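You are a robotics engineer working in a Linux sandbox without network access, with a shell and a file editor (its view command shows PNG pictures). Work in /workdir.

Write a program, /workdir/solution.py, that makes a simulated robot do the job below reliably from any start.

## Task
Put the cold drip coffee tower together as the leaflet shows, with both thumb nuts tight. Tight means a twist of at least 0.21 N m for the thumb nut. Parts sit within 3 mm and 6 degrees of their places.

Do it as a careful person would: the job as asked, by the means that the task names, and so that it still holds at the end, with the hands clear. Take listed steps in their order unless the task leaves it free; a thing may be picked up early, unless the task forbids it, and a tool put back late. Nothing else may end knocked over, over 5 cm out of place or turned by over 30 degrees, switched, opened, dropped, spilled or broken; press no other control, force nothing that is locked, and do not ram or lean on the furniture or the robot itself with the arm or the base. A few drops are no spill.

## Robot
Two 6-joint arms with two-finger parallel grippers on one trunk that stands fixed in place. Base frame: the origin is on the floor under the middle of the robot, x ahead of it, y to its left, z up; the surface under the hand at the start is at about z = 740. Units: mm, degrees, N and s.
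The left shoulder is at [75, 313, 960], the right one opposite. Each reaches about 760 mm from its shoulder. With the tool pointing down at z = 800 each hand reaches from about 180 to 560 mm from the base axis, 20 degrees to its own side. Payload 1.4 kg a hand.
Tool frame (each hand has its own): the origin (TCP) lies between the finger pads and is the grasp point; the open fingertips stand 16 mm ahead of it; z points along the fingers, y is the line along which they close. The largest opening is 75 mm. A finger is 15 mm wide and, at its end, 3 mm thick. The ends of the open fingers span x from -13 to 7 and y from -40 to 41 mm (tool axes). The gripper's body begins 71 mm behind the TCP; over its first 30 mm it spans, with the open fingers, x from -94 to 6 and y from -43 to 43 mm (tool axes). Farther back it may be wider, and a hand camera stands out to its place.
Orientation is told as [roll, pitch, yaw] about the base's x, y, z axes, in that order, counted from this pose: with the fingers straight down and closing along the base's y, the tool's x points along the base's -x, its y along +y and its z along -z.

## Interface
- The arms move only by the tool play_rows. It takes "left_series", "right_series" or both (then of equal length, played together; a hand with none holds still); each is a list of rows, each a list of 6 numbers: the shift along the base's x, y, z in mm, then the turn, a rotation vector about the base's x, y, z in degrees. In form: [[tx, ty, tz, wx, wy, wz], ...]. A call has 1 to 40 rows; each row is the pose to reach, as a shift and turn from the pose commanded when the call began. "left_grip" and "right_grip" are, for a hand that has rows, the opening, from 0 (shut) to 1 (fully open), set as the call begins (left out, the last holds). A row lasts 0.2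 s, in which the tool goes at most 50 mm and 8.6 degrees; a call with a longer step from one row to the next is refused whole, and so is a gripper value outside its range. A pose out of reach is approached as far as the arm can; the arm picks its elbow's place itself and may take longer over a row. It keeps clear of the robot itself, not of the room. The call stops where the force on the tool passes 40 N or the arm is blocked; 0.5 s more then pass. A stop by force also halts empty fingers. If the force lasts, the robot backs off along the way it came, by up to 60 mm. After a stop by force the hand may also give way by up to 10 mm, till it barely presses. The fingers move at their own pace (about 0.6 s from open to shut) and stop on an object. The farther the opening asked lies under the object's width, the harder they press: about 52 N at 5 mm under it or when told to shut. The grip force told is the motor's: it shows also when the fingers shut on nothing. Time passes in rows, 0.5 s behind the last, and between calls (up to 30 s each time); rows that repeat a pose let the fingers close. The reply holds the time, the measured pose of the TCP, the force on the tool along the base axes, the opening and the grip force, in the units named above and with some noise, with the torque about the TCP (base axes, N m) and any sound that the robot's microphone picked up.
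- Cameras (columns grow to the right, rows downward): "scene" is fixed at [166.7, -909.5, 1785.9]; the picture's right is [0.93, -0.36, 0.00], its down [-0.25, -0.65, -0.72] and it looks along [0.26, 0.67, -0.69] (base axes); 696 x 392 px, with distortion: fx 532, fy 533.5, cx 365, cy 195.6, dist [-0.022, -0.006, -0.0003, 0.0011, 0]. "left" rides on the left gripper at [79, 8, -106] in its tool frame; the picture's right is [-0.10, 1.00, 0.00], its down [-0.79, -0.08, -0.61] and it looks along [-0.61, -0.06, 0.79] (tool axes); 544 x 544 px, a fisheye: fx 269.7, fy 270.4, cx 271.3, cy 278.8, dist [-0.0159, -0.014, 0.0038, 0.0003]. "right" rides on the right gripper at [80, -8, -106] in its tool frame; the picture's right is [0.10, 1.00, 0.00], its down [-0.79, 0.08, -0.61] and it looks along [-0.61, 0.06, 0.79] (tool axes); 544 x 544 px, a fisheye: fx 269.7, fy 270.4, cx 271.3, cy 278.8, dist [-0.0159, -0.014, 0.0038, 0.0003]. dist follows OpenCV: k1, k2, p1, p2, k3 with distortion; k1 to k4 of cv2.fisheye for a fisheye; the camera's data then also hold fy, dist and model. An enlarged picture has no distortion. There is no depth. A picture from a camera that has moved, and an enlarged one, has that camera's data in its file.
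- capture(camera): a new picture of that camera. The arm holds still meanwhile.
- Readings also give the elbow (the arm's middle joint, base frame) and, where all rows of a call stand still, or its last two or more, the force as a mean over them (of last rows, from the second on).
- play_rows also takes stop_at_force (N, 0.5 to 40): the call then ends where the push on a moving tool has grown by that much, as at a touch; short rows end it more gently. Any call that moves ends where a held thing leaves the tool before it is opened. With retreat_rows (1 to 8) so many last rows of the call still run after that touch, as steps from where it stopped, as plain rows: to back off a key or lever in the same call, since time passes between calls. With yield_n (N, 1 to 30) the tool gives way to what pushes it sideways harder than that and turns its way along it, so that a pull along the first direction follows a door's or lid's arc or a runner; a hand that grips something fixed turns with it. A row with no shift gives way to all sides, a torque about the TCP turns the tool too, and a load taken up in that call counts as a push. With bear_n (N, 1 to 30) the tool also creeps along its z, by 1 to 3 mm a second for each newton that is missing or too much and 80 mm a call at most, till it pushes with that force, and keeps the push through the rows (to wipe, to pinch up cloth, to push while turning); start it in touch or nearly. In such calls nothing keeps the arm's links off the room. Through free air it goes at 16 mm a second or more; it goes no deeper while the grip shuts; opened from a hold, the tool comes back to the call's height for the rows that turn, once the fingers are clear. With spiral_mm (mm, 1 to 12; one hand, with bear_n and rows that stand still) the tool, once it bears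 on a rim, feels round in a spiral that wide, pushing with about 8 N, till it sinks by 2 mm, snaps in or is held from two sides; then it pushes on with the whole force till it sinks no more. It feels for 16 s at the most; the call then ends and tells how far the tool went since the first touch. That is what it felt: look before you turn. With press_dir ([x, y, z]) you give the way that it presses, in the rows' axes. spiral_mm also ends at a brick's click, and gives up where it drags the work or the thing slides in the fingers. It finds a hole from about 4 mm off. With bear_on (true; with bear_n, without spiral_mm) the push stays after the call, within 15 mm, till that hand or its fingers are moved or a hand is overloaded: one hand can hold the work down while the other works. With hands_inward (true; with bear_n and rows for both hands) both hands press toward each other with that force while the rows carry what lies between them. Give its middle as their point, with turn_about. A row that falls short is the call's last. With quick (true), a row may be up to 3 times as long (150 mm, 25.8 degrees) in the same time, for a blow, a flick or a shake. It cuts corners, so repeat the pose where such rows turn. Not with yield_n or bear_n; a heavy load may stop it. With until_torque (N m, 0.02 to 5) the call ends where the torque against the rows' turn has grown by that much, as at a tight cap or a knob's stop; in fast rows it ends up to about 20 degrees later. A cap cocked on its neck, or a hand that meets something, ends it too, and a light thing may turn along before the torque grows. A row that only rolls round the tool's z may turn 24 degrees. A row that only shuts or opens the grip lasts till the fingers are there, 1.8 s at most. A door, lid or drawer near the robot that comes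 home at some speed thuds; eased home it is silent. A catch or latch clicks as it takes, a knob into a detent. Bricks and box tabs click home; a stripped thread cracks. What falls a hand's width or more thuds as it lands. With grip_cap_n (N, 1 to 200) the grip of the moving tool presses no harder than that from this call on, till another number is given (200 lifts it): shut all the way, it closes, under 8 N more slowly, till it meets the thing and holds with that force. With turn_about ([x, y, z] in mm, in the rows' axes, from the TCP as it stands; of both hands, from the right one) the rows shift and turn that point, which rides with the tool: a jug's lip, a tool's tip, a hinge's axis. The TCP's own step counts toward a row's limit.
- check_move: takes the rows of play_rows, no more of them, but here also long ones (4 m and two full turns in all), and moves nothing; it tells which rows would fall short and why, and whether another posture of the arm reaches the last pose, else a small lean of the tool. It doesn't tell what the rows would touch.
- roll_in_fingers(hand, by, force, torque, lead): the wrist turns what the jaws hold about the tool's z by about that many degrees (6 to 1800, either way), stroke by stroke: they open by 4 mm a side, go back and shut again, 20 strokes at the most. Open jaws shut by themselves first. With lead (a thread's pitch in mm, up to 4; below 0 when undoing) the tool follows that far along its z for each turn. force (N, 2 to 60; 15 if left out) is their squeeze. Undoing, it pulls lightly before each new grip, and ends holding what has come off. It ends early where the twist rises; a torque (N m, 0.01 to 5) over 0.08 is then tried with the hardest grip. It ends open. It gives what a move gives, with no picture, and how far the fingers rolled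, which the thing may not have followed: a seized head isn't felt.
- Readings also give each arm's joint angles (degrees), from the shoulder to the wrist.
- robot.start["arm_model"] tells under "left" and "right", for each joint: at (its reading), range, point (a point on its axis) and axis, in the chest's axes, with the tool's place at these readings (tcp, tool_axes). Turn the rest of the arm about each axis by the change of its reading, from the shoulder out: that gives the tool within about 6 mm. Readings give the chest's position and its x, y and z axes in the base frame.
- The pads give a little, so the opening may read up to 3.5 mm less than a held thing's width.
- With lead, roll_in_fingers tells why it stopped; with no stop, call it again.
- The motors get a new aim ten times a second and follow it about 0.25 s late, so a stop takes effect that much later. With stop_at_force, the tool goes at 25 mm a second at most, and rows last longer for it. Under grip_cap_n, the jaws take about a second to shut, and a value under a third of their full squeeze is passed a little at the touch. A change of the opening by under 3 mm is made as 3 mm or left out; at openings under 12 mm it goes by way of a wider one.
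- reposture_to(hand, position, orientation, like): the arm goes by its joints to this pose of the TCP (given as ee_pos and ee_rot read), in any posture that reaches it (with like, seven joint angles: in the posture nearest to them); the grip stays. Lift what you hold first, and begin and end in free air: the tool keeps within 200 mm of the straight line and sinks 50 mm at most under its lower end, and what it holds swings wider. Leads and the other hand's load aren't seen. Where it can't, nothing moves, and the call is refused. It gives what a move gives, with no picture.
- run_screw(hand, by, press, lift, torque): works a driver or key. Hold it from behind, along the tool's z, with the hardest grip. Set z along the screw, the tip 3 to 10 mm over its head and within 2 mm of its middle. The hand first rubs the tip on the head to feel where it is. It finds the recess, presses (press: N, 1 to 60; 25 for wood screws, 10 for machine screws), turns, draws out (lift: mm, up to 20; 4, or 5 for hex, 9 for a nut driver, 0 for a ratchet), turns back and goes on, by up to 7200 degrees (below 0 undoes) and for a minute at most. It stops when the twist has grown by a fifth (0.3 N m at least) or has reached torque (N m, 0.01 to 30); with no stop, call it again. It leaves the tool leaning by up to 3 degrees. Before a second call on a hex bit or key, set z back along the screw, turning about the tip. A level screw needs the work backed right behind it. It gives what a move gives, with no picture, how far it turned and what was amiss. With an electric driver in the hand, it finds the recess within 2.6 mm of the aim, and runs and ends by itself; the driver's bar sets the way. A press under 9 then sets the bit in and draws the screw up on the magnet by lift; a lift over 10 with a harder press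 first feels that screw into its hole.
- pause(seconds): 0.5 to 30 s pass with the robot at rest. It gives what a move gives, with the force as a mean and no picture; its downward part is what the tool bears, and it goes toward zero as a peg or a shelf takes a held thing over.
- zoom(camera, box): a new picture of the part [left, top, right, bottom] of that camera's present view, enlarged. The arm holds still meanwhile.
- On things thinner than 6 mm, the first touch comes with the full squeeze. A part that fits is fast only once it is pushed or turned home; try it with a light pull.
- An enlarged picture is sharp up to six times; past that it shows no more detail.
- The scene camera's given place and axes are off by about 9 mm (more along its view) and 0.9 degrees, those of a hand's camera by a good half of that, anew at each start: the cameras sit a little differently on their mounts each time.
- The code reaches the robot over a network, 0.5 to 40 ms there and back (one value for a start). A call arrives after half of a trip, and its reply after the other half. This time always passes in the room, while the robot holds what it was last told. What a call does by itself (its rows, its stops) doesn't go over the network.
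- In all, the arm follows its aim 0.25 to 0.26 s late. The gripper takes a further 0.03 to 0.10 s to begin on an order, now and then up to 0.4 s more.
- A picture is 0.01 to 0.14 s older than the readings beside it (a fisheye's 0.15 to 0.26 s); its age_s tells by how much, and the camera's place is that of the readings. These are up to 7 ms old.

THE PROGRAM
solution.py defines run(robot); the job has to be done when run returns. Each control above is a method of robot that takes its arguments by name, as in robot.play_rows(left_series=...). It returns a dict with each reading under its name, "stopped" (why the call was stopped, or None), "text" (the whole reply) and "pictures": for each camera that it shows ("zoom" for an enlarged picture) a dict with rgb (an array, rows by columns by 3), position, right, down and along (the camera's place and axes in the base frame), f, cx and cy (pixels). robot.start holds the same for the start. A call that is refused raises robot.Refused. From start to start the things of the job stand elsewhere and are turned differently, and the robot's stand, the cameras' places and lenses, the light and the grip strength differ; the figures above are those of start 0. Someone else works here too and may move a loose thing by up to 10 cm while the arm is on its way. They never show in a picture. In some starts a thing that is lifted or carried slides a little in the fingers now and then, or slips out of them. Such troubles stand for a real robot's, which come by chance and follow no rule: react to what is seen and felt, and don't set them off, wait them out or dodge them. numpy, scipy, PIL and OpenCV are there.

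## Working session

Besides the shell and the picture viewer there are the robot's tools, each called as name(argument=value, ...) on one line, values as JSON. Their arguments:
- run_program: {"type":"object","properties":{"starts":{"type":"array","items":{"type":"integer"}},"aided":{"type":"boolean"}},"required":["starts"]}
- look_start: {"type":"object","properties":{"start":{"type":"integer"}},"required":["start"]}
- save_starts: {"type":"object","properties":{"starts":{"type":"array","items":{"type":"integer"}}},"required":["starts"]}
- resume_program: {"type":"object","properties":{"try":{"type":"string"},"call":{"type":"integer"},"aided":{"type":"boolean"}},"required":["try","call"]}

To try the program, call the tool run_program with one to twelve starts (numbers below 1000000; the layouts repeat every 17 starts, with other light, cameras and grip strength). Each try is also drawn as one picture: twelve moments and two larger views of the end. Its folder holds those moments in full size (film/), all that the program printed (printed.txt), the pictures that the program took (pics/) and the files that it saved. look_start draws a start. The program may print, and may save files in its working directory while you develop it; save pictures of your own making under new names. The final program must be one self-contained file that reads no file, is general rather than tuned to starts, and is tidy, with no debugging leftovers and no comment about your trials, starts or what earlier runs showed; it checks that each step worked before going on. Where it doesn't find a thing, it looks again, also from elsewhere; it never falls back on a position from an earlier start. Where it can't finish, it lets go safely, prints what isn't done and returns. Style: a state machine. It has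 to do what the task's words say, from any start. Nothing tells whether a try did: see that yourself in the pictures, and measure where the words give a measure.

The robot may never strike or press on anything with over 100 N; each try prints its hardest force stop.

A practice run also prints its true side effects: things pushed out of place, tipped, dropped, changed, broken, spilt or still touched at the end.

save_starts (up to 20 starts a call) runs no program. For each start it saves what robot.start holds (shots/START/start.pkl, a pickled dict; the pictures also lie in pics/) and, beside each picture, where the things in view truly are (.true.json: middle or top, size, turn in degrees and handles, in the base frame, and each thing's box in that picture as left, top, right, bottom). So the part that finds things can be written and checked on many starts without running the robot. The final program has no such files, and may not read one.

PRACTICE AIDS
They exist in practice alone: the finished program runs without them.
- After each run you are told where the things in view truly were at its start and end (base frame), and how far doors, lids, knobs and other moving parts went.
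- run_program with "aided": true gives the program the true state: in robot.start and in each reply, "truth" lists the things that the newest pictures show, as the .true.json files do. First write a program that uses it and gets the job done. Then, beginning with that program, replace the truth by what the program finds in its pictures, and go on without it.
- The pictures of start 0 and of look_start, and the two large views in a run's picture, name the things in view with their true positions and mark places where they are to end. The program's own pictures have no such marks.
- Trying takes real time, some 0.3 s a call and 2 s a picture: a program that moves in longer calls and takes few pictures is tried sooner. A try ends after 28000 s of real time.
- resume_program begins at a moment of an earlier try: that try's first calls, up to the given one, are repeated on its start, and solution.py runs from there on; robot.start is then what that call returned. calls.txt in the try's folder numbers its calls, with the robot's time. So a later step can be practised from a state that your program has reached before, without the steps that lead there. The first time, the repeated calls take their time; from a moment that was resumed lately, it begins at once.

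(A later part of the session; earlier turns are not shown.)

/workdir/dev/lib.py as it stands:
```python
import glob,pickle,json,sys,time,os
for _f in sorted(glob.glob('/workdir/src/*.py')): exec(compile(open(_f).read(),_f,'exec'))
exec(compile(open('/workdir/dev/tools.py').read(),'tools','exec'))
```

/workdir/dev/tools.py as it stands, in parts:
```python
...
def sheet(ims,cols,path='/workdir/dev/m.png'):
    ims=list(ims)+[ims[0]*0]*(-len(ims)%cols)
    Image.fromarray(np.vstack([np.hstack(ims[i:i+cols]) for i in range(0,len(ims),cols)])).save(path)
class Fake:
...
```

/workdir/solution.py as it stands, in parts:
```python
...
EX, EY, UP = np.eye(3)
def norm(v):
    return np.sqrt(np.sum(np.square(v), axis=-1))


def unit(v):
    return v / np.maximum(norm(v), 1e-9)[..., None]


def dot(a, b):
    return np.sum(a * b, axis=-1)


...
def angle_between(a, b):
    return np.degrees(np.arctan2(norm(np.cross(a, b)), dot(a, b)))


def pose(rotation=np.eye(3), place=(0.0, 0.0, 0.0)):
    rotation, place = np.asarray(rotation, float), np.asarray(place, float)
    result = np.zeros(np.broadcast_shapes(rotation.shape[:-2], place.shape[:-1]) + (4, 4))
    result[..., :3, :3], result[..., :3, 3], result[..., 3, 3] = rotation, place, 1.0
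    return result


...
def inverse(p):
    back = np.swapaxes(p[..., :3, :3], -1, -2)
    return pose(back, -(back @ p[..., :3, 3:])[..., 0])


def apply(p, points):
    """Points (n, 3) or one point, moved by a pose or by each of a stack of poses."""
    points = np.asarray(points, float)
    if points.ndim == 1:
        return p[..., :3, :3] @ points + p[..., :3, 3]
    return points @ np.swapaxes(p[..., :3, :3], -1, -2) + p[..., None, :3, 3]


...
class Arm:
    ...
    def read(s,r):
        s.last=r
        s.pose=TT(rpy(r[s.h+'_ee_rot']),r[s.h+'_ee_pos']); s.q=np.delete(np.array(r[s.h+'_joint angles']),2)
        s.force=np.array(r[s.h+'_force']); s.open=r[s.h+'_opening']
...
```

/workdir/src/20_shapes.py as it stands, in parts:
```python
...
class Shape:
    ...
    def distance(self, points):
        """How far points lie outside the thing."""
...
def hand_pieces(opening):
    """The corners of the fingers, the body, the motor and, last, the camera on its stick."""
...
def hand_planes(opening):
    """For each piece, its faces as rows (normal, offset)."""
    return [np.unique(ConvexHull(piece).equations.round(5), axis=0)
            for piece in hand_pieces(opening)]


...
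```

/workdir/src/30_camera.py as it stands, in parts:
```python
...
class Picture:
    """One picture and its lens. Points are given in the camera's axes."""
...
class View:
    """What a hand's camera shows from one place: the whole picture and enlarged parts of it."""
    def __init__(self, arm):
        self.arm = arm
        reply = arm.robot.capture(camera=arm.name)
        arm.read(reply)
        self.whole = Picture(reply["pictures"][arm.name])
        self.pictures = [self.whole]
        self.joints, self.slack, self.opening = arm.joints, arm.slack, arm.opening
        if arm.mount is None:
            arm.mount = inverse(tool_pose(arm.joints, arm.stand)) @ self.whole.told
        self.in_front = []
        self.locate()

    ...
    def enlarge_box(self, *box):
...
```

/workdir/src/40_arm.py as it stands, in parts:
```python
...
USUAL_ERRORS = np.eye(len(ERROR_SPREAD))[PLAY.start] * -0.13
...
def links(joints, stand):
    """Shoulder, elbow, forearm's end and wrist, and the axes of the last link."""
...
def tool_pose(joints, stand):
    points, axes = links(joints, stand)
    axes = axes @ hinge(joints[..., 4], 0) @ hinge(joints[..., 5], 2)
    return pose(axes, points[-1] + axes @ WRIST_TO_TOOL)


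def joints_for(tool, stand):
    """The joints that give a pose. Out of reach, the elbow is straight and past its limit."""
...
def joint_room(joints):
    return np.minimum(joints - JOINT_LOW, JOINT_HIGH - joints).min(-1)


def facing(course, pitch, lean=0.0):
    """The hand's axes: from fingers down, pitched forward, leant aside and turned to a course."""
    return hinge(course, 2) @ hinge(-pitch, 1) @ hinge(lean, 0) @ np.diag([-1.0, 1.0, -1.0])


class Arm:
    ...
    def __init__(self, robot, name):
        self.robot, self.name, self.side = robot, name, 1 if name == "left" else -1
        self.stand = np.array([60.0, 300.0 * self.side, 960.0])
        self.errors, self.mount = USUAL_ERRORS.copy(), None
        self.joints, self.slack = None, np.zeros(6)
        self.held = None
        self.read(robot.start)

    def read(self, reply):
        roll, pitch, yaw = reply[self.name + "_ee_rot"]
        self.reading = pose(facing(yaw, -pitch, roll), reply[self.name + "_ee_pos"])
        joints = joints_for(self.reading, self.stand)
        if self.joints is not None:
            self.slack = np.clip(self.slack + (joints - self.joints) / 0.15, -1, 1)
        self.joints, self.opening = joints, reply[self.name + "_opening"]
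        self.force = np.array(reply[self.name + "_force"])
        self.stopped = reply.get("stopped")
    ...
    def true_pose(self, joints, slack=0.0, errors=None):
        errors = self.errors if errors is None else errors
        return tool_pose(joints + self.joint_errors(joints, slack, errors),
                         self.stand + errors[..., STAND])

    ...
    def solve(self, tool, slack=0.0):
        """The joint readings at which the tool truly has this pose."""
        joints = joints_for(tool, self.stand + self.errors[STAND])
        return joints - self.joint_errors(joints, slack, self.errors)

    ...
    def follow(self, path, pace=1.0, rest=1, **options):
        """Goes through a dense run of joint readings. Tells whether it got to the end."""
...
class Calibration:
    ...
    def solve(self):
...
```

```bash
cd /workdir; cat > src/50_room.py <<'EOF'
# ----------------------------------------------------------------------------------------------
# What stands where, and ways for the arms that keep clear of it.
# ----------------------------------------------------------------------------------------------

LINK_RADIUS = 42.0
STAND_FRONT, STAND_TOP, STAND_BOTTOM = 152.0, 892.0, 825.0


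class Thing:
    def __init__(self, shape, place):
        self.shape, self.pose = shape, place
        self.in_hand = None
        self.fitted = False

    @property
    def middle(self):
        return apply(self.pose, self.shape.middle)

    @property
    def tilt(self):
        return angle_between(self.pose[:3, 2], UP)


def segment_distance(points, start, end):
    """From each of the points to each of the segments: an array of segments by points."""
    way, length = unit(end - start), norm(end - start)[:, None]
    along = way @ points.T - dot(way, start)[:, None]
    square = dot(points, points) - 2 * start @ points.T + dot(start, start)[:, None]
    past = along - np.clip(along, 0, length)
    return np.sqrt(np.maximum(square - along ** 2 + past ** 2, 0))


class Room:
    def __init__(self, arms):
        self.arms, self.things, self.boards = arms, [], []
        self.random = np.random.default_rng(0)

    def standing(self, skip=()):
        return [thing for thing in self.things if thing.in_hand is None and thing not in skip]

    def floor(self, points, margin=3.0):
        """The height of the table or of a board under each point."""
        height = np.full(points.shape[:-1], TABLE)
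        for board in self.boards:
            own = (points - board[:3, 3]) @ board[:3, :3]
            on = np.all(np.abs(own[..., :2]) < BOARD.boxes[0][1][:2] + margin, -1)
            height[on] = TABLE + BOARD_THICKNESS
        return height

    @staticmethod
    def bones(arm, joints):
        points, axes = links(joints + arm.errors[OFFSET], arm.stand + arm.errors[STAND])
        return [*zip(points, points[1:]), (points[3], points[3] + 70 * axes[..., 0])]

    def cloud(self, arm, skip):
        """Points, each with a radius, that fill the things and the other arm."""
        other = self.arms[arm is self.arms[0]]
        points = [apply(thing.pose, thing.shape.skin) for thing in self.standing(skip)]
        points.append(apply(other.tool, np.vstack(hand_pieces(round(other.opening)))))
        if other.held:
            points.append(apply(other.tool @ other.held.in_hand, other.held.shape.skin))
        thick = [np.linspace(*ends, 8) for ends in self.bones(other, other.joints)]
        thick.append(apply(other.tool, np.linspace([-44, 0, -166], [-44, 0, -60], 4)))
        points, thick = np.vstack(points), np.vstack(thick)
        return np.vstack([points, thick]), np.r_[np.zeros(len(points)), [LINK_RADIUS] * len(thick)]

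    def gaps(self, arm, joints, opening, load=None, skip=(), tips=True):
        """For each row of joints, how near arm, hand and load come to anything (40 at most).

        load is a shape and its pose in the hand. Without tips the fingers may touch the floor.
        """
        tools = arm.true_pose(joints)
        pieces, planes = hand_pieces(round(opening)), hand_planes(round(opening))
        corners = np.vstack(pieces)
        corners = apply(tools, corners if tips else corners[corners[:, 2] < 0])
        if load:
            corners = np.hstack([corners, apply(tools @ load[1], load[0].skin[::3])])
        x, z = corners[..., 0], corners[..., 2]
        from_stand = np.maximum(x - STAND_FRONT, np.maximum(z - STAND_TOP, STAND_BOTTOM - z))
        gaps = np.minimum(np.minimum(z - self.floor(corners), from_stand).min(1), 40.0)
        points, radii = self.cloud(arm, skip)
        for start, end in self.bones(arm, joints):
            away = segment_distance(points[::3], start, end) - radii[::3] - LINK_RADIUS
            gaps = np.minimum(gaps, away.min(1))
        stacked, firsts = np.vstack(planes), np.cumsum([0] + [len(p) for p in planes[:-1]])
        reach = 200 if load is None else 235
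        for i, tool in enumerate(tools):
            near = norm(points - apply(tool, [-10, 0, -70])) < reach + radii
            if gaps[i] > -5 and near.any():
                own = apply(inverse(tool), points[near])
                away = np.maximum.reduceat(own @ stacked[:, :3].T + stacked[:, 3], firsts, 1).min(1)
                if load:
                    away = np.minimum(away, load[0].distance(apply(inverse(load[1]), own)))
                gaps[i] = min(gaps[i], (away - radii[near]).min())
        return gaps

    def route(self, arm, goal, opening=None, margin=14.0):
        """A dense run of joint readings from the arm's place to the goal, or None."""
        opening = arm.opening if opening is None else opening
        load = arm.held and (arm.held.shape, arm.held.in_hand)
        weights = np.array([8, 8, 6, 4, 3, 2.0])
        ends = np.array([arm.joints, goal])
        at_ends = self.gaps(arm, ends, opening, load)

        def length(a, b):
            return norm((a - b) * weights)

        def leg(a, b):
            return np.linspace(a, b, int(length(a, b) / 12) + 2)[1:]

        def clear(rows):
            wanted = np.min([gap - 1.5 + 0.12 * length(rows, end)
                             for gap, end in zip(at_ends, ends)], 0)
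            return self.gaps(arm, rows, opening, load) >= np.minimum(wanted, margin)

        def free(a, b):
            return clear(leg(a, b)[::4]).all() and clear(leg(a, b)).all()

        if free(*ends):
            return leg(*ends)
        from_start, to_goal = [], []
        for spread in (40, 70, 110, 160, 220, 220, 300):
            stops = ends[0] + self.random.random((80, 1)) * (ends[1] - ends[0])
            stops += self.random.normal(0, spread, (80, 6)) / weights * [1, 1, 1, 1, 0.5, 0.3]
            stops = stops[joint_room(stops) > 0]
            stops = stops[clear(stops)] if len(stops) else stops
            for stop in sorted(stops, key=lambda q: length(ends, q).sum())[:14]:
                there, on = free(ends[0], stop), free(stop, ends[1])
                if there and on:
                    return np.vstack([leg(ends[0], stop), leg(stop, ends[1])])
                from_start += [stop] * bool(there)
                to_goal += [stop] * bool(on)
            pairs = sorted(((a, b) for a in from_start for b in to_goal), key=lambda p: length(
                ends[0], p[0]) + length(*p) + length(p[1], ends[1]))
            for a, b in pairs[:25]:
                if free(a, b):
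                    return np.vstack([leg(ends[0], a), leg(a, b), leg(b, ends[1])])
        return None
EOF
cat > dev/wrap.py <<'EOF'


# ---- development wrapper: records the replies and a log
import pickle, time, traceback
np.set_printoptions(precision=1, suppress=True, linewidth=200)
_calls=[]; _log=open('log.txt','w'); _now=[0.]
def log(*a):
    print(f'[{len(_calls)} {_now[0]:.0f}s]',*[round(float(x),2) if isinstance(x,(float,np.floating)) else x for x in a],file=_log,flush=True)
def _slim(r):
    r=dict(r)
    if 'pictures' in r: r['pictures']={k:{a:b for a,b in p.items() if a!='rgb'} for k,p in r['pictures'].items()}
    return r
class _Recorder:
    def __init__(s,r): s._r=r; s.start=r.start; s.Refused=r.Refused
    def __getattr__(s,name):
        def call(**kw):
            try: r=getattr(s._r,name)(**kw)
            except s._r.Refused as e:
                _calls.append((name,kw,'refused: '+str(e))); log('REFUSED',name,e); raise
            _calls.append((name,kw,_slim(r))); _now[0]=r.get('t',_now[0])
            if r.get('stopped'): log('stopped',name,r['stopped'])
            return r
        return call
_run=run
def run(robot):
    try: _run(_Recorder(robot))
    except Exception:
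        log(traceback.format_exc()); print(traceback.format_exc()[-600:])
    finally: pickle.dump((_slim(robot.start),_calls),open('calls.pkl','wb'))
EOF
cat > dev/mk.sh <<'EOF'
#!/bin/bash
# dev build: all modules + given files + recording wrapper
cd /workdir; (for f in src/*.py "$@"; do cat $f; echo; echo; done; cat dev/wrap.py) > solution.py; python3 -c "import ast;ast.parse(open('solution.py').read())"
EOF
cat >> dev/tools.py <<'EOF'
class Replay:
    """gives back a recorded try's replies in order"""
    class Refused(Exception): pass
    def __init__(s,run):
        s.dir=f'/workdir/runs/{run}'; st,s.calls=pickle.load(open(s.dir+'/calls.pkl','rb')); s.i=0
        s.files={}
        for f in sorted(os.listdir(s.dir+'/pics')):
            if f.endswith('.png'): s.files.setdefault(int(f.split('_')[0]),[]).append(f)
        s.start=s.load(st,0)
    def load(s,r,n):
        if r.get('pictures'):
            r=dict(r); r['pictures']={k:{**p,'rgb':np.array(Image.open(s.dir+'/pics/'+[f for f in s.files[n] if n or k in f][0]).convert('RGB'))} for k,p in r['pictures'].items()}
        return r
    def __getattr__(s,name):
        def call(**kw):
            if s.i>=len(s.calls): raise EOFError
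            n,k,r=s.calls[s.i]; s.i+=1
            assert n==name,(s.i,n,name)
            if isinstance(r,str): raise s.Refused(r)
            return s.load(r,s.i)
        return call
def log(*a): pass
EOF
cat > dev/x2.py <<'EOF'
SURVEY=[(370,330,0,20),(345,110,-15,20),(340,500,10,20)]
def survey_views(robot):
    arms=[Arm(robot,'left'),Arm(robot,'right')]; room=Room(arms); out=[]
    for a in arms:
        p=a.tool[:3,3]
        a.follow(np.linspace(a.joints,a.solve(pose(facing(0,20),[p[0]+10,p[1],1025])),12))
    for a in arms[::-1]: a.follow(np.linspace(a.joints,a.solve(pose(facing(0,20),[370,330*a.side,1020])),30))
    for a in arms:
        for i,(x,y,c,p) in enumerate(SURVEY):
            if i: a.follow(np.linspace(a.joints,a.solve(pose(facing(c*a.side,p),[x,y*a.side,1020])),30))
            v=View(a)
            if i==0:
                v.enlarge_box(160,225,240,305); v.enlarge_box(302,225,382,305)
            for top in (10,145):
                for left in (62,200,338): v.enlarge_box(left,top,left+145,top+145)
            out.append(v)
    return arms,room,out
def run(robot): survey_views(robot)
EOF
dev/mk.sh dev/x2.py; cat > dev/t.py <<'EOF'
exec(open('dev/lib.py').read())
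for s in range(17):
    st=pickle.load(open(f'shots/{s}/start.pkl','rb'))
    r=[]
    for h in ('left','right'):
        a=Arm(Fake(st),h); p=a.tool[:3,3]; r.append(joint_room(a.solve(pose(facing(0,20),[p[0]+10,p[1],1025]))))
    print(np.round(r),end=' ')
for x,y,c,p in [(370,330,0,20),(345,110,-15,20),(340,500,10,20)]: print(a.solve(pose(facing(-c,p),[x,-y,1020])))
EOF
python3 dev/t.py
```

```text
[11. 15.] [17. 15.] [17. 15.] [15. 13.] [17. 16.] [15. 13.] [10. 15.] [17. 16.] [15. 10.] [15. 14.] [16.  8.] [12. 14.] [17. 16.] [12. 14.] [16. 10.] [17. 16.] [15. 15.] [-5.82  0.27 95.06 64.76 -1.99 -5.47]
[34.56  7.56 87.16 66.36  6.58 18.46]
[-36.7    8.34  86.18  67.47  -8.84 -25.3 ]
```

run_program(starts=[0,1,2,3,4,5,6,7,8], aided=true)

```text
start 0: the program ran to its end; ended at 8 s after 5 calls; force stops 0; side effects: none; picture: runs/007_start0/film.png
truly, at the start (base frame, mm): dripper base middle [457.0, -9.0, 853.0], turned 156.0 degrees; pillar sleeve middle [468.0, 311.0, 791.0], turned -89.0 degrees; pillar sleeve middle [451.0, -326.0, 791.0], turned -88.0 degrees; dripper shelf middle [708.0, 332.0, 753.0], turned 107.0 degrees; pillar sleeve middle [469.0, 241.0, 791.0], turned -89.0 degrees; pillar sleeve middle [449.0, -256.0, 791.0], turned -88.0 degrees; dripper shelf middle [569.0, 243.0, 754.0], turned -90.0 degrees; small carafe middle [560.0, -350.0, 781.0], turned -39.0 degrees; filter cup middle [541.0, -180.0, 776.0], turned -85.0 degrees; coffee sieve middle [589.0, -251.0, 772.0], turned -88.0 degrees; dripper tank middle [665.0, -161.0, 789.0], turned -121.0 degrees; knobbed lid middle [506.0, -262.0, 763.0], turned 4.0 degrees; thumb nut middle [447.0, 177.0, 756.0], turned 152.0 degrees; thumb nut middle [650.0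, -234.0, 756.0], turned -11.0 degrees; dripper cup board middle [549.0, -253.0, 753.0], turned -88.0 degrees
truly, at the end (base frame, mm): dripper base middle [457.0, -9.0, 853.0], turned 156.0 degrees; pillar sleeve middle [468.0, 311.0, 791.0], turned -89.0 degrees; pillar sleeve middle [451.0, -326.0, 791.0], turned -88.0 degrees; dripper shelf middle [708.0, 332.0, 753.0], turned 107.0 degrees; pillar sleeve middle [469.0, 241.0, 791.0], turned -89.0 degrees; pillar sleeve middle [449.0, -256.0, 791.0], turned -88.0 degrees; dripper shelf middle [569.0, 243.0, 754.0], turned -90.0 degrees; small carafe middle [560.0, -350.0, 781.0], turned -39.0 degrees; filter cup middle [541.0, -180.0, 776.0], turned -85.0 degrees; coffee sieve middle [589.0, -251.0, 772.0], turned -88.0 degrees; dripper tank middle [665.0, -161.0, 789.0], turned -121.0 degrees; knobbed lid middle [506.0, -262.0, 763.0], turned 4.0 degrees; thumb nut middle [447.0, 177.0, 756.0], turned 152.0 degrees; thumb nut middle [650.0, -234.0, 756.0], turned -11.0 degrees; dripper cup board middle [549.0, -253.0, 753.0], turned -88.0 degrees; dripper frame board middle [569.0, 243.0, 753.0], turned -89.0 degrees
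Traceback (most recent call last):
  File "solution.py", line 975, in run
    try: _run(_Recorder(robot))
         ~~~~^^^^^^^^^^^^^^^^^^
  File "solution.py", line 947, in run
    def run(robot): survey_views(robot)
                    ~~~~~~~~~~~~^^^^^^^
  File "solution.py", line 940, in survey_views
    v=View(a)
  File "solution.py", line 455, in __init__
    arm.read(reply)
    ~~~~~~~~^^^^^^^
  File "solution.py", line 655, in read
    roll, pitch, yaw = reply[self.name + "_ee_rot"]
                       ~~~~~^^^^^^^^^^^^^^^^^^^^^^^
KeyError: 'left_ee_rot'

start 1: the program ran to its end; ended at 7 s after 5 calls; force stops 0; side effects: none; picture: runs/007_start1/film.png
truly, at the start (base frame, mm): dripper base middle [477.0, 40.0, 853.0], turned -44.0 degrees; pillar sleeve middle [470.0, 350.0, 791.0], turned -90.0 degrees; pillar sleeve middle [449.0, -272.0, 791.0], turned -94.0 degrees; dripper shelf middle [707.0, 300.0, 754.0], turned 84.0 degrees; pillar sleeve middle [470.0, 280.0, 791.0], turned -90.0 degrees; pillar sleeve middle [454.0, -202.0, 791.0], turned -94.0 degrees; dripper shelf middle [574.0, 310.0, 754.0], turned -113.0 degrees; small carafe middle [518.0, -188.0, 781.0], turned -162.0 degrees; filter cup middle [667.0, -235.0, 776.0], turned 94.0 degrees; coffee sieve middle [620.0, -321.0, 772.0], turned 103.0 degrees; dripper tank middle [627.0, -136.0, 789.0], turned 4.0 degrees; knobbed lid middle [537.0, -309.0, 763.0], turned 101.0 degrees; thumb nut middle [425.0, 281.0, 750.0], turned -115.0 degrees; thumb nut middle [432.0, -138.0, 756.0], turned -94.0 degrees; dripper frame board middle [570.0, 280.0, 753.0], turned -90.0 degrees; tea towel middle [152.0, -800.0, 880.0], its own corners [[-63.0, -642.0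, 880.0], [-66.0, -942.0, 881.0], [357.0, -951.0, 880.0], [359.0, -651.0, 880.0]], 100% lying open
truly, at the end (base frame, mm): dripper base middle [477.0, 40.0, 853.0], turned -44.0 degrees; pillar sleeve middle [470.0, 350.0, 791.0], turned -90.0 degrees; pillar sleeve middle [449.0, -272.0, 791.0], turned -94.0 degrees; dripper shelf middle [707.0, 300.0, 754.0], turned 84.0 degrees; pillar sleeve middle [470.0, 280.0, 791.0], turned -90.0 degrees; pillar sleeve middle [454.0, -202.0, 791.0], turned -94.0 degrees; dripper shelf middle [574.0, 310.0, 754.0], turned -113.0 degrees; small carafe middle [518.0, -188.0, 781.0], turned -162.0 degrees; filter cup middle [667.0, -235.0, 776.0], turned 94.0 degrees; coffee sieve middle [620.0, -321.0, 772.0], turned 103.0 degrees; dripper tank middle [627.0, -136.0, 789.0], turned 4.0 degrees; knobbed lid middle [537.0, -309.0, 763.0], turned 101.0 degrees; thumb nut middle [425.0, 281.0, 750.0], turned -115.0 degrees; thumb nut middle [432.0, -138.0, 756.0], turned -94.0 degrees; dripper frame board middle [570.0, 280.0, 753.0], turned -90.0 degrees; dripper cup board middle [554.0, -210.0, 753.0], turned -94.0 degrees
Traceback (most recent call last):
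  File "solution.py", line 975, in run
    try: _run(_Recorder(robot))
         ~~~~^^^^^^^^^^^^^^^^^^
  File "solution.py", line 947, in run
    def run(robot): survey_views(robot)
                    ~~~~~~~~~~~~^^^^^^^
  File "solution.py", line 940, in survey_views
    v=View(a)
  File "solution.py", line 455, in __init__
    arm.read(reply)
    ~~~~~~~~^^^^^^^
  File "solution.py", line 655, in read
    roll, pitch, yaw = reply[self.name + "_ee_rot"]
                       ~~~~~^^^^^^^^^^^^^^^^^^^^^^^
KeyError: 'left_ee_rot'

start 2: the program ran to its end; ended at 7 s after 5 calls; force stops 0; side effects: none; picture: runs/007_start2/film.png
truly, at the start (base frame, mm): dripper base middle [476.0, -4.0, 853.0], turned 2.0 degrees; pillar sleeve middle [447.0, 330.0, 791.0], turned -86.0 degrees; pillar sleeve middle [468.0, -272.0, 791.0], turned -91.0 degrees; dripper shelf middle [664.0, 305.0, 754.0], turned -66.0 degrees; pillar sleeve middle [453.0, 260.0, 791.0], turned -86.0 degrees; pillar sleeve middle [470.0, -202.0, 791.0], turned -91.0 degrees; dripper shelf middle [537.0, 166.0, 754.0], turned 88.0 degrees; small carafe middle [531.0, -115.0, 781.0], turned -10.0 degrees; filter cup middle [746.0, -234.0, 766.0], turned -76.0 degrees; coffee sieve middle [429.0, -327.0, 769.0], turned -176.0 degrees; dripper tank middle [697.0, -131.0, 789.0], turned 62.0 degrees; knobbed lid middle [572.0, -225.0, 763.0], turned -99.0 degrees; thumb nut middle [516.0, 401.0, 748.0], turned 78.0 degrees; thumb nut middle [445.0, -151.0, 756.0], turned 7.0 degrees; dripper frame board middle [552.0, 267.0, 753.0], turned -86.0 degrees; tea towel middle [152.0, -800.0, 880.0], its own corners [[-63.0, -642.0, 880.0], [-66.0, -942.0, 881.0], [357.0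, -951.0, 880.0], [360.0, -651.0, 880.0]], 100% lying open
truly, at the end (base frame, mm): dripper base middle [476.0, -4.0, 853.0], turned 2.0 degrees; pillar sleeve middle [447.0, 330.0, 791.0], turned -86.0 degrees; pillar sleeve middle [468.0, -272.0, 791.0], turned -91.0 degrees; dripper shelf middle [664.0, 305.0, 754.0], turned -66.0 degrees; pillar sleeve middle [453.0, 260.0, 791.0], turned -86.0 degrees; pillar sleeve middle [470.0, -202.0, 791.0], turned -91.0 degrees; dripper shelf middle [537.0, 166.0, 754.0], turned 88.0 degrees; small carafe middle [531.0, -115.0, 781.0], turned -10.0 degrees; filter cup middle [746.0, -234.0, 766.0], turned -76.0 degrees; coffee sieve middle [429.0, -327.0, 769.0], turned -176.0 degrees; dripper tank middle [697.0, -131.0, 789.0], turned 62.0 degrees; knobbed lid middle [572.0, -225.0, 763.0], turned -99.0 degrees; thumb nut middle [516.0, 401.0, 748.0], turned 78.0 degrees; thumb nut middle [445.0, -151.0, 756.0], turned 7.0 degrees; dripper frame board middle [552.0, 267.0, 753.0], turned -86.0 degrees; dripper cup board middle [570.0, -205.0, 753.0], turned -91.0 degrees
Traceback (most recent call last):
  File "solution.py", line 975, in run
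    try: _run(_Recorder(robot))
         ~~~~^^^^^^^^^^^^^^^^^^
  File "solution.py", line 947, in run
    def run(robot): survey_views(robot)
                    ~~~~~~~~~~~~^^^^^^^
  File "solution.py", line 940, in survey_views
    v=View(a)
  File "solution.py", line 455, in __init__
    arm.read(reply)
    ~~~~~~~~^^^^^^^
  File "solution.py", line 655, in read
    roll, pitch, yaw = reply[self.name + "_ee_rot"]
                       ~~~~~^^^^^^^^^^^^^^^^^^^^^^^
KeyError: 'left_ee_rot'

start 3: the program ran to its end; ended at 8 s after 5 calls; force stops 0; side effects: none; picture: runs/007_start3/film.png
truly, at the start (base frame, mm): dripper base middle [489.0, -52.0, 853.0], turned -95.0 degrees; pillar sleeve middle [388.0, 255.0, 791.0], turned -90.0 degrees; pillar sleeve middle [430.0, -384.0, 791.0], turned -92.0 degrees; dripper shelf middle [609.0, 274.0, 754.0], turned 86.0 degrees; pillar sleeve middle [388.0, 185.0, 791.0], turned -90.0 degrees; pillar sleeve middle [432.0, -314.0, 791.0], turned -92.0 degrees; dripper shelf middle [488.0, 186.0, 754.0], turned -91.0 degrees; small carafe middle [524.0, -252.0, 781.0], turned -92.0 degrees; filter cup middle [634.0, -409.0, 776.0], turned -48.0 degrees; coffee sieve middle [572.0, -318.0, 772.0], turned -92.0 degrees; dripper tank middle [656.0, -264.0, 789.0], turned 23.0 degrees; knobbed lid middle [527.0, -397.0, 763.0], turned -158.0 degrees; thumb nut middle [605.0, 63.0, 753.0], turned 4.0 degrees; thumb nut middle [500.0, -316.0, 756.0], turned 23.0 degrees; dripper frame board middle [488.0, 186.0, 753.0], turned -90.0 degrees; dripper cup board middle [532.0, -317.0, 753.0], turned -92.0 degrees
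truly, at the end (base frame, mm): dripper base middle [489.0, -52.0, 853.0], turned -95.0 degrees; pillar sleeve middle [388.0, 255.0, 791.0], turned -90.0 degrees; pillar sleeve middle [430.0, -384.0, 791.0], turned -92.0 degrees; dripper shelf middle [609.0, 274.0, 754.0], turned 86.0 degrees; pillar sleeve middle [388.0, 185.0, 791.0], turned -90.0 degrees; pillar sleeve middle [432.0, -314.0, 791.0], turned -92.0 degrees; dripper shelf middle [488.0, 186.0, 754.0], turned -91.0 degrees; small carafe middle [524.0, -252.0, 781.0], turned -92.0 degrees; filter cup middle [634.0, -409.0, 776.0], turned -48.0 degrees; coffee sieve middle [572.0, -318.0, 772.0], turned -92.0 degrees; dripper tank middle [656.0, -264.0, 789.0], turned 23.0 degrees; knobbed lid middle [527.0, -397.0, 763.0], turned -158.0 degrees; thumb nut middle [605.0, 63.0, 753.0], turned 4.0 degrees; thumb nut middle [500.0, -316.0, 756.0], turned 23.0 degrees; dripper cup board middle [532.0, -317.0, 753.0], turned -92.0 degrees; dripper frame board middle [488.0, 186.0, 753.0], turned -90.0 degrees
Traceback (most recent call last):
  File "solution.py", line 975, in run
    try: _run(_Recorder(robot))
         ~~~~^^^^^^^^^^^^^^^^^^
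  File "solution.py", line 947, in run
    def run(robot): survey_views(robot)
                    ~~~~~~~~~~~~^^^^^^^
  File "solution.py", line 940, in survey_views
    v=View(a)
  File "solution.py", line 455, in __init__
    arm.read(reply)
    ~~~~~~~~^^^^^^^
  File "solution.py", line 655, in read
    roll, pitch, yaw = reply[self.name + "_ee_rot"]
                       ~~~~~^^^^^^^^^^^^^^^^^^^^^^^
KeyError: 'left_ee_rot'

start 4: the program ran to its end; ended at 7 s after 5 calls; force stops 0; side effects: none; picture: runs/007_start4/film.png
truly, at the start (base frame, mm): dripper base middle [499.0, 115.0, 853.0], turned -15.0 degrees; pillar sleeve middle [408.0, 393.0, 791.0], turned -79.0 degrees; pillar sleeve middle [428.0, -243.0, 791.0], turned -90.0 degrees; dripper shelf middle [613.0, 362.0, 754.0], turned -77.0 degrees; pillar sleeve middle [421.0, 324.0, 791.0], turned -79.0 degrees; pillar sleeve middle [428.0, -173.0, 791.0], turned -90.0 degrees; dripper shelf middle [520.0, 343.0, 754.0], turned -80.0 degrees; small carafe middle [508.0, -80.0, 781.0], turned -72.0 degrees; filter cup middle [649.0, -219.0, 776.0], turned -162.0 degrees; coffee sieve middle [568.0, -173.0, 772.0], turned -90.0 degrees; dripper tank middle [648.0, -97.0, 789.0], turned -31.0 degrees; knobbed lid middle [498.0, -274.0, 763.0], turned 75.0 degrees; thumb nut middle [388.0, 259.0, 751.0], turned 151.0 degrees; thumb nut middle [372.0, -27.0, 748.0], turned -120.0 degrees; dripper frame board middle [520.0, 343.0, 753.0], turned -79.0 degrees; dripper cup board middle [528.0, -173.0, 753.0], turned -90.0 degrees
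truly, at the end (base frame, mm): dripper base middle [499.0, 115.0, 853.0], turned -15.0 degrees; pillar sleeve middle [408.0, 393.0, 791.0], turned -79.0 degrees; pillar sleeve middle [428.0, -243.0, 791.0], turned -90.0 degrees; dripper shelf middle [613.0, 362.0, 754.0], turned -77.0 degrees; pillar sleeve middle [421.0, 324.0, 791.0], turned -79.0 degrees; pillar sleeve middle [428.0, -173.0, 791.0], turned -90.0 degrees; dripper shelf middle [520.0, 343.0, 754.0], turned -80.0 degrees; small carafe middle [508.0, -80.0, 781.0], turned -72.0 degrees; filter cup middle [649.0, -219.0, 776.0], turned -162.0 degrees; coffee sieve middle [568.0, -173.0, 772.0], turned -90.0 degrees; dripper tank middle [648.0, -97.0, 789.0], turned -31.0 degrees; knobbed lid middle [498.0, -274.0, 763.0], turned 75.0 degrees; thumb nut middle [388.0, 259.0, 751.0], turned 151.0 degrees; thumb nut middle [372.0, -27.0, 748.0], turned -120.0 degrees; dripper frame board middle [520.0, 343.0, 753.0], turned -79.0 degrees; dripper cup board middle [528.0, -173.0, 753.0], turned -90.0 degrees
Traceback (most recent call last):
  File "solution.py", line 975, in run
    try: _run(_Recorder(robot))
         ~~~~^^^^^^^^^^^^^^^^^^
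  File "solution.py", line 947, in run
    def run(robot): survey_views(robot)
                    ~~~~~~~~~~~~^^^^^^^
  File "solution.py", line 940, in survey_views
    v=View(a)
  File "solution.py", line 455, in __init__
    arm.read(reply)
    ~~~~~~~~^^^^^^^
  File "solution.py", line 655, in read
    roll, pitch, yaw = reply[self.name + "_ee_rot"]
                       ~~~~~^^^^^^^^^^^^^^^^^^^^^^^
KeyError: 'left_ee_rot'

start 5: the program ran to its end; ended at 8 s after 5 calls; force stops 0; side effects: none; picture: runs/007_start5/film.png
truly, at the start (base frame, mm): dripper base middle [462.0, -70.0, 853.0], turned 98.0 degrees; pillar sleeve middle [418.0, 246.0, 791.0], turned -92.0 degrees; pillar sleeve middle [420.0, -370.0, 791.0], turned -90.0 degrees; dripper shelf middle [663.0, 245.0, 753.0], turned -27.0 degrees; pillar sleeve middle [415.0, 176.0, 791.0], turned -92.0 degrees; pillar sleeve middle [420.0, -300.0, 791.0], turned -90.0 degrees; dripper shelf middle [515.0, 173.0, 754.0], turned -93.0 degrees; small carafe middle [510.0, -235.0, 781.0], turned -90.0 degrees; filter cup middle [643.0, -453.0, 766.0], turned 18.0 degrees; coffee sieve middle [560.0, -300.0, 772.0], turned -90.0 degrees; dripper tank middle [692.0, -266.0, 781.0], turned 125.0 degrees; knobbed lid middle [523.0, -417.0, 762.0], turned -114.0 degrees; thumb nut middle [386.0, 136.0, 756.0], turned 24.0 degrees; thumb nut middle [391.0, -421.0, 751.0], turned -13.0 degrees; dripper frame board middle [515.0, 173.0, 753.0], turned -92.0 degrees; dripper cup board middle [520.0, -300.0, 753.0], turned -90.0 degrees
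truly, at the end (base frame, mm): dripper base middle [462.0, -70.0, 853.0], turned 98.0 degrees; pillar sleeve middle [418.0, 246.0, 791.0], turned -92.0 degrees; pillar sleeve middle [420.0, -370.0, 791.0], turned -90.0 degrees; dripper shelf middle [663.0, 245.0, 753.0], turned -27.0 degrees; pillar sleeve middle [415.0, 176.0, 791.0], turned -92.0 degrees; pillar sleeve middle [420.0, -300.0, 791.0], turned -90.0 degrees; dripper shelf middle [515.0, 173.0, 754.0], turned -93.0 degrees; small carafe middle [510.0, -235.0, 781.0], turned -90.0 degrees; filter cup middle [643.0, -453.0, 766.0], turned 18.0 degrees; coffee sieve middle [560.0, -300.0, 772.0], turned -90.0 degrees; dripper tank middle [692.0, -266.0, 781.0], turned 125.0 degrees; knobbed lid middle [523.0, -417.0, 762.0], turned -114.0 degrees; thumb nut middle [386.0, 136.0, 756.0], turned 24.0 degrees; thumb nut middle [391.0, -421.0, 751.0], turned -13.0 degrees; dripper cup board middle [520.0, -300.0, 753.0], turned -90.0 degrees; dripper frame board middle [515.0, 173.0, 753.0], turned -92.0 degrees
Traceback (most recent call last):
  File "solution.py", line 975, in run
    try: _run(_Recorder(robot))
         ~~~~^^^^^^^^^^^^^^^^^^
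  File "solution.py", line 947, in run
    def run(robot): survey_views(robot)
                    ~~~~~~~~~~~~^^^^^^^
  File "solution.py", line 940, in survey_views
    v=View(a)
  File "solution.py", line 455, in __init__
    arm.read(reply)
    ~~~~~~~~^^^^^^^
  File "solution.py", line 655, in read
    roll, pitch, yaw = reply[self.name + "_ee_rot"]
                       ~~~~~^^^^^^^^^^^^^^^^^^^^^^^
KeyError: 'left_ee_rot'

start 6: the program ran to its end; ended at 8 s after 5 calls; force stops 0; side effects: none; picture: runs/007_start6/film.png
truly, at the start (base frame, mm): dripper base middle [502.0, 39.0, 853.0], turned -77.0 degrees; pillar sleeve middle [496.0, 354.0, 791.0], turned -86.0 degrees; pillar sleeve middle [471.0, -277.0, 791.0], turned -89.0 degrees; dripper shelf middle [695.0, 296.0, 754.0], turned -84.0 degrees; pillar sleeve middle [501.0, 284.0, 791.0], turned -86.0 degrees; pillar sleeve middle [470.0, -207.0, 791.0], turned -89.0 degrees; dripper shelf middle [596.0, 343.0, 754.0], turned 77.0 degrees; small carafe middle [526.0, -140.0, 781.0], turned -127.0 degrees; filter cup middle [659.0, -233.0, 776.0], turned 145.0 degrees; coffee sieve middle [559.0, -329.0, 769.0], turned -74.0 degrees; dripper tank middle [701.0, -99.0, 789.0], turned 158.0 degrees; knobbed lid middle [535.0, -247.0, 763.0], turned 5.0 degrees; thumb nut middle [453.0, 316.0, 751.0], turned 33.0 degrees; thumb nut middle [454.0, -166.0, 756.0], turned 100.0 degrees; tea towel middle [152.0, -800.0, 880.0], its own corners [[-63.0, -642.0, 880.0], [-66.0, -942.0, 881.0], [357.0, -951.0, 880.0], [359.0, -651.0, 880.0]], 100% lying open; dripper cup board middle [570.0, -206.0, 753.0], turned -89.0 degrees
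truly, at the end (base frame, mm): dripper base middle [502.0, 39.0, 853.0], turned -77.0 degrees; pillar sleeve middle [496.0, 354.0, 791.0], turned -86.0 degrees; pillar sleeve middle [471.0, -277.0, 791.0], turned -89.0 degrees; dripper shelf middle [695.0, 296.0, 754.0], turned -84.0 degrees; pillar sleeve middle [501.0, 284.0, 791.0], turned -86.0 degrees; pillar sleeve middle [470.0, -207.0, 791.0], turned -89.0 degrees; dripper shelf middle [596.0, 343.0, 754.0], turned 77.0 degrees; small carafe middle [526.0, -140.0, 781.0], turned -127.0 degrees; filter cup middle [659.0, -233.0, 776.0], turned 145.0 degrees; coffee sieve middle [559.0, -329.0, 769.0], turned -74.0 degrees; dripper tank middle [701.0, -99.0, 789.0], turned 158.0 degrees; knobbed lid middle [535.0, -247.0, 763.0], turned 5.0 degrees; thumb nut middle [453.0, 316.0, 751.0], turned 33.0 degrees; thumb nut middle [454.0, -166.0, 756.0], turned 100.0 degrees; dripper frame board middle [601.0, 290.0, 753.0], turned -86.0 degrees; dripper cup board middle [570.0, -206.0, 753.0], turned -89.0 degrees
Traceback (most recent call last):
  File "solution.py", line 975, in run
    try: _run(_Recorder(robot))
         ~~~~^^^^^^^^^^^^^^^^^^
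  File "solution.py", line 947, in run
    def run(robot): survey_views(robot)
                    ~~~~~~~~~~~~^^^^^^^
  File "solution.py", line 940, in survey_views
    v=View(a)
  File "solution.py", line 455, in __init__
    arm.read(reply)
    ~~~~~~~~^^^^^^^
  File "solution.py", line 655, in read
    roll, pitch, yaw = reply[self.name + "_ee_rot"]
                       ~~~~~^^^^^^^^^^^^^^^^^^^^^^^
KeyError: 'left_ee_rot'

start 7: the program ran to its end; ended at 7 s after 5 calls; force stops 0; side effects: none; picture: runs/007_start7/film.png
truly, at the start (base frame, mm): dripper base middle [486.0, 36.0, 853.0], turned 29.0 degrees; pillar sleeve middle [478.0, 389.0, 791.0], turned -98.0 degrees; pillar sleeve middle [482.0, -287.0, 791.0], turned -92.0 degrees; dripper shelf middle [710.0, 325.0, 754.0], turned -178.0 degrees; pillar sleeve middle [469.0, 320.0, 791.0], turned -98.0 degrees; pillar sleeve middle [484.0, -217.0, 791.0], turned -92.0 degrees; dripper shelf middle [554.0, 388.0, 754.0], turned 74.0 degrees; small carafe middle [576.0, -154.0, 781.0], turned -92.0 degrees; filter cup middle [685.0, -253.0, 776.0], turned 150.0 degrees; coffee sieve middle [438.0, -145.0, 769.0], turned 80.0 degrees; dripper tank middle [676.0, -157.0, 789.0], turned -92.0 degrees; knobbed lid middle [555.0, -297.0, 763.0], turned -1.0 degrees; thumb nut middle [487.0, 251.0, 756.0], turned 87.0 degrees; thumb nut middle [437.0, -298.0, 751.0], turned 104.0 degrees; dripper frame board middle [568.0, 307.0, 753.0], turned -98.0 degrees; dripper cup board middle [584.0, -220.0, 753.0], turned -92.0 degrees
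truly, at the end (base frame, mm): dripper base middle [486.0, 36.0, 853.0], turned 29.0 degrees; pillar sleeve middle [478.0, 389.0, 791.0], turned -98.0 degrees; pillar sleeve middle [482.0, -287.0, 791.0], turned -92.0 degrees; dripper shelf middle [710.0, 325.0, 754.0], turned -178.0 degrees; pillar sleeve middle [469.0, 320.0, 791.0], turned -98.0 degrees; pillar sleeve middle [484.0, -217.0, 791.0], turned -92.0 degrees; dripper shelf middle [554.0, 388.0, 754.0], turned 74.0 degrees; small carafe middle [576.0, -154.0, 781.0], turned -92.0 degrees; filter cup middle [685.0, -253.0, 776.0], turned 150.0 degrees; coffee sieve middle [438.0, -145.0, 769.0], turned 80.0 degrees; dripper tank middle [676.0, -157.0, 789.0], turned -92.0 degrees; knobbed lid middle [555.0, -297.0, 763.0], turned -1.0 degrees; thumb nut middle [487.0, 251.0, 756.0], turned 87.0 degrees; thumb nut middle [437.0, -298.0, 751.0], turned 104.0 degrees; dripper frame board middle [568.0, 307.0, 753.0], turned -98.0 degrees; dripper cup board middle [584.0, -220.0, 753.0], turned -92.0 degrees
Traceback (most recent call last):
  File "solution.py", line 975, in run
    try: _run(_Recorder(robot))
         ~~~~^^^^^^^^^^^^^^^^^^
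  File "solution.py", line 947, in run
    def run(robot): survey_views(robot)
                    ~~~~~~~~~~~~^^^^^^^
  File "solution.py", line 940, in survey_views
    v=View(a)
  File "solution.py", line 455, in __init__
    arm.read(reply)
    ~~~~~~~~^^^^^^^
  File "solution.py", line 655, in read
    roll, pitch, yaw = reply[self.name + "_ee_rot"]
                       ~~~~~^^^^^^^^^^^^^^^^^^^^^^^
KeyError: 'left_ee_rot'

start 8: the program ran to its end; ended at 7 s after 5 calls; force stops 0; side effects: none; picture: runs/007_start8/film.png
truly, at the start (base frame, mm): dripper base middle [486.0, -161.0, 853.0], turned -89.0 degrees; pillar sleeve middle [403.0, 178.0, 791.0], turned -94.0 degrees; pillar sleeve middle [424.0, -481.0, 791.0], turned -87.0 degrees; dripper shelf middle [623.0, 57.0, 754.0], turned -101.0 degrees; pillar sleeve middle [399.0, 108.0, 791.0], turned -94.0 degrees; pillar sleeve middle [420.0, -412.0, 791.0], turned -87.0 degrees; dripper shelf middle [521.0, 149.0, 754.0], turned 82.0 degrees; small carafe middle [507.0, -342.0, 781.0], turned -87.0 degrees; filter cup middle [341.0, -326.0, 766.0], turned -151.0 degrees; coffee sieve middle [504.0, -436.0, 772.0], turned 23.0 degrees; dripper tank middle [695.0, -363.0, 773.0], turned 102.0 degrees; knobbed lid middle [516.0, -525.0, 762.0], turned 39.0 degrees; thumb nut middle [422.0, 8.0, 756.0], turned -87.0 degrees; thumb nut middle [576.0, -325.0, 756.0], turned 86.0 degrees; dripper cup board middle [520.0, -407.0, 753.0], turned -87.0 degrees; dripper frame board middle [498.0, 101.0, 753.0], turned -94.0 degrees
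truly, at the end (base frame, mm): dripper base middle [486.0, -161.0, 853.0], turned -89.0 degrees; pillar sleeve middle [403.0, 178.0, 791.0], turned -94.0 degrees; pillar sleeve middle [424.0, -481.0, 791.0], turned -87.0 degrees; dripper shelf middle [623.0, 57.0, 754.0], turned -101.0 degrees; pillar sleeve middle [399.0, 108.0, 791.0], turned -94.0 degrees; pillar sleeve middle [420.0, -412.0, 791.0], turned -87.0 degrees; dripper shelf middle [521.0, 149.0, 754.0], turned 82.0 degrees; small carafe middle [507.0, -342.0, 781.0], turned -87.0 degrees; filter cup middle [341.0, -326.0, 766.0], turned -151.0 degrees; coffee sieve middle [504.0, -436.0, 772.0], turned 23.0 degrees; dripper tank middle [695.0, -363.0, 773.0], turned 102.0 degrees; knobbed lid middle [516.0, -525.0, 762.0], turned 39.0 degrees; thumb nut middle [422.0, 8.0, 756.0], turned -87.0 degrees; thumb nut middle [576.0, -325.0, 756.0], turned 86.0 degrees; dripper cup board middle [520.0, -407.0, 753.0], turned -87.0 degrees; dripper frame board middle [498.0, 101.0, 753.0], turned -94.0 degrees
Traceback (most recent call last):
  File "solution.py", line 975, in run
    try: _run(_Recorder(robot))
         ~~~~^^^^^^^^^^^^^^^^^^
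  File "solution.py", line 947, in run
    def run(robot): survey_views(robot)
                    ~~~~~~~~~~~~^^^^^^^
  File "solution.py", line 940, in survey_views
    v=View(a)
  File "solution.py", line 455, in __init__
    arm.read(reply)
    ~~~~~~~~^^^^^^^
  File "solution.py", line 655, in read
    roll, pitch, yaw = reply[self.name + "_ee_rot"]
                       ~~~~~^^^^^^^^^^^^^^^^^^^^^^^
KeyError: 'left_ee_rot'
```

```bash
cd /workdir; rm -rf runs/007_*
python3 - <<'EOF'
import re
s=open('src/30_camera.py').read()
s=s.replace('''        reply = arm.robot.capture(camera=arm.name)
        arm.read(reply)
        self.whole = Picture(reply["pictures"][arm.name])
        self.pictures = [self.whole]
        self.joints, self.slack, self.opening = arm.joints, arm.slack, arm.opening
        if arm.mount is None:
            arm.mount = inverse(tool_pose(arm.joints, arm.stand)) @ self.whole.told
''','''        self.whole = Picture(arm.robot.capture(camera=arm.name)["pictures"][arm.name])
        self.pictures = [self.whole]
        arm.note(self.whole.told @ inverse(arm.mount))
        self.joints, self.slack, self.opening = arm.joints, arm.slack, arm.opening
''')
open('src/30_camera.py','w').write(s)
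s=open('src/40_arm.py').read()
s=s.replace('''        self.errors, self.mount = USUAL_ERRORS.copy(), None
        self.joints, self.slack = None, np.zeros(6)
        self.held = None
        self.read(robot.start)

    def read(self, reply):
        roll, pitch, yaw = reply[self.name + "_ee_rot"]
        self.reading = pose(facing(yaw, -pitch, roll), reply[self.name + "_ee_pos"])
        joints = joints_for(self.reading, self.stand)
        if self.joints is not None:
            self.slack = np.clip(self.slack + (joints - self.joints) / 0.15, -1, 1)
        self.joints, self.opening = joints, reply[self.name + "_opening"]
''','''        self.errors = USUAL_ERRORS.copy()
        self.joints, self.slack = None, np.zeros(6)
        self.held = None
        self.read(robot.start)
        self.mount = inverse(self.reading) @ Picture(robot.start["pictures"][name]).told

    def note(self, reading):
        """Keeps a reading of the tool's pose, and which way each joint took up its play last."""
        joints = joints_for(reading, self.stand)
        if self.joints is not None:
            self.slack = np.clip(self.slack + (joints - self.joints) / 0.15, -1, 1)
        self.reading, self.joints = reading, joints

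    def read(self, reply):
        roll, pitch, yaw = reply[self.name + "_ee_rot"]
        self.note(pose(facing(yaw, -pitch, roll), reply[self.name + "_ee_pos"]))
        self.opening = reply[self.name + "_opening"]
''')
open('src/40_arm.py','w').write(s)
EOF
dev/mk.sh dev/x2.py
```

```text
(no output)
```

run_program(starts=[5], aided=true)

```text
start 5: the program ran to its end; ended at 19 s after 54 calls; force stops 0; side effects: none; picture: runs/008_start5/film.png
truly, at the start (base frame, mm): dripper base middle [462.0, -70.0, 853.0], turned 98.0 degrees; pillar sleeve middle [418.0, 246.0, 791.0], turned -92.0 degrees; pillar sleeve middle [420.0, -370.0, 791.0], turned -90.0 degrees; dripper shelf middle [663.0, 245.0, 753.0], turned -27.0 degrees; pillar sleeve middle [415.0, 176.0, 791.0], turned -92.0 degrees; pillar sleeve middle [420.0, -300.0, 791.0], turned -90.0 degrees; dripper shelf middle [515.0, 173.0, 754.0], turned -93.0 degrees; small carafe middle [510.0, -235.0, 781.0], turned -90.0 degrees; filter cup middle [643.0, -453.0, 766.0], turned 18.0 degrees; coffee sieve middle [560.0, -300.0, 772.0], turned -90.0 degrees; dripper tank middle [692.0, -266.0, 781.0], turned 125.0 degrees; knobbed lid middle [523.0, -417.0, 762.0], turned -114.0 degrees; thumb nut middle [386.0, 136.0, 756.0], turned 24.0 degrees; thumb nut middle [391.0, -421.0, 751.0], turned -13.0 degrees; dripper frame board middle [515.0, 173.0, 753.0], turned -92.0 degrees; dripper cup board middle [520.0, -300.0, 753.0], turned -90.0 degrees
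truly, at the end (base frame, mm): dripper base middle [462.0, -70.0, 853.0], turned 98.0 degrees; pillar sleeve middle [418.0, 246.0, 791.0], turned -92.0 degrees; pillar sleeve middle [420.0, -370.0, 791.0], turned -90.0 degrees; dripper shelf middle [663.0, 245.0, 753.0], turned -27.0 degrees; pillar sleeve middle [415.0, 176.0, 791.0], turned -92.0 degrees; pillar sleeve middle [420.0, -300.0, 791.0], turned -90.0 degrees; dripper shelf middle [515.0, 173.0, 754.0], turned -93.0 degrees; small carafe middle [510.0, -235.0, 781.0], turned -90.0 degrees; filter cup middle [643.0, -453.0, 766.0], turned 18.0 degrees; coffee sieve middle [560.0, -300.0, 772.0], turned -90.0 degrees; dripper tank middle [692.0, -266.0, 781.0], turned 125.0 degrees; knobbed lid middle [523.0, -417.0, 762.0], turned -114.0 degrees; thumb nut middle [386.0, 136.0, 756.0], turned 24.0 degrees; thumb nut middle [391.0, -421.0, 751.0], turned -13.0 degrees; dripper cup board middle [520.0, -300.0, 753.0], turned -90.0 degrees
```

```bash
cd /workdir; cat > dev/t.py <<'EOF'
exec(open('dev/lib.py').read()); exec(open('dev/x2.py').read())
arms,room,V=survey_views(Replay('008_start5'))
sheet([cv2.resize(v.whole.rgb[::-1,::-1],(450,450)) for v in V],3)
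print([len(v.pictures) for v in V],[p.focal[0] for p in V[1].pictures])
r=Replay('008_start5'); print([ (n,list(x.keys())) for n,k,x in r.calls[4:6]]); print(r.calls[4][2]['truth'][0])
EOF
python3 dev/t.py
```

```text
Traceback (most recent call last):
  File "/workdir/dev/t.py", line 2, in <module>
    arms,room,V=survey_views(Replay('008_start5'))
                ~~~~~~~~~~~~^^^^^^^^^^^^^^^^^^^^^^
  File "<string>", line 11, in survey_views
  File "/workdir/src/30_camera.py", line 92, in __init__
    self.whole = Picture(arm.robot.capture(camera=arm.name)["pictures"][arm.name])
                         ~~~~~~~~~~~~~~~~~^^^^^^^^^^^^^^^^^
  File "tools", line 47, in call
  File "tools", line 39, in load
KeyError: 5
```

View /workdir/dev/m.png

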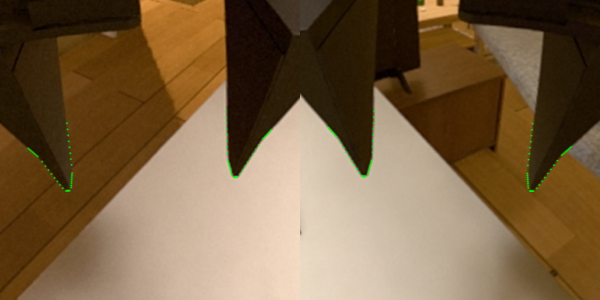

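```bash
cd /workdir; ls runs/008_start5/pics | grep png | head -6 | tr '\n' ' '; python3 - <<'EOF'
s=open('dev/tools.py').read()
s=s.replace("        s.start=s.load(st,0)\n","        s.files=dict(zip([0]+[i+1 for i,c in enumerate(s.calls) if not isinstance(c[2],str) and c[2].get('pictures')],s.files.values()))\n        s.start=s.load(st,0)\n")
open('dev/tools.py','w').write(s)
EOF
python3 dev/t.py
```

```text
000_left.png 000_right.png 000_scene.png 006_left.png 007_zoom.png 008_zoom.png [9, 7, 7, 9, 7, 7] [np.float64(895.3), np.float64(594.9), np.float64(585.7), np.float64(440.1), np.float64(290.8), np.float64(289.3), np.float64(269.7)]
[('capture', ['stopped', 'text', 'taken', 'truth', 'pictures']), ('zoom', ['stopped', 'text', '6.12 times; it has an f, cx and cy of its own', 'truth', 'pictures'])]
{'name': 'dripper base', 'centre': [462.0, -70.0, 853.0], 'size': [200.0, 110.0, 226.0], 'yaw': 98.0, 'tilt': 0, 'foot_top_z': [740.0, 966.0]}
```

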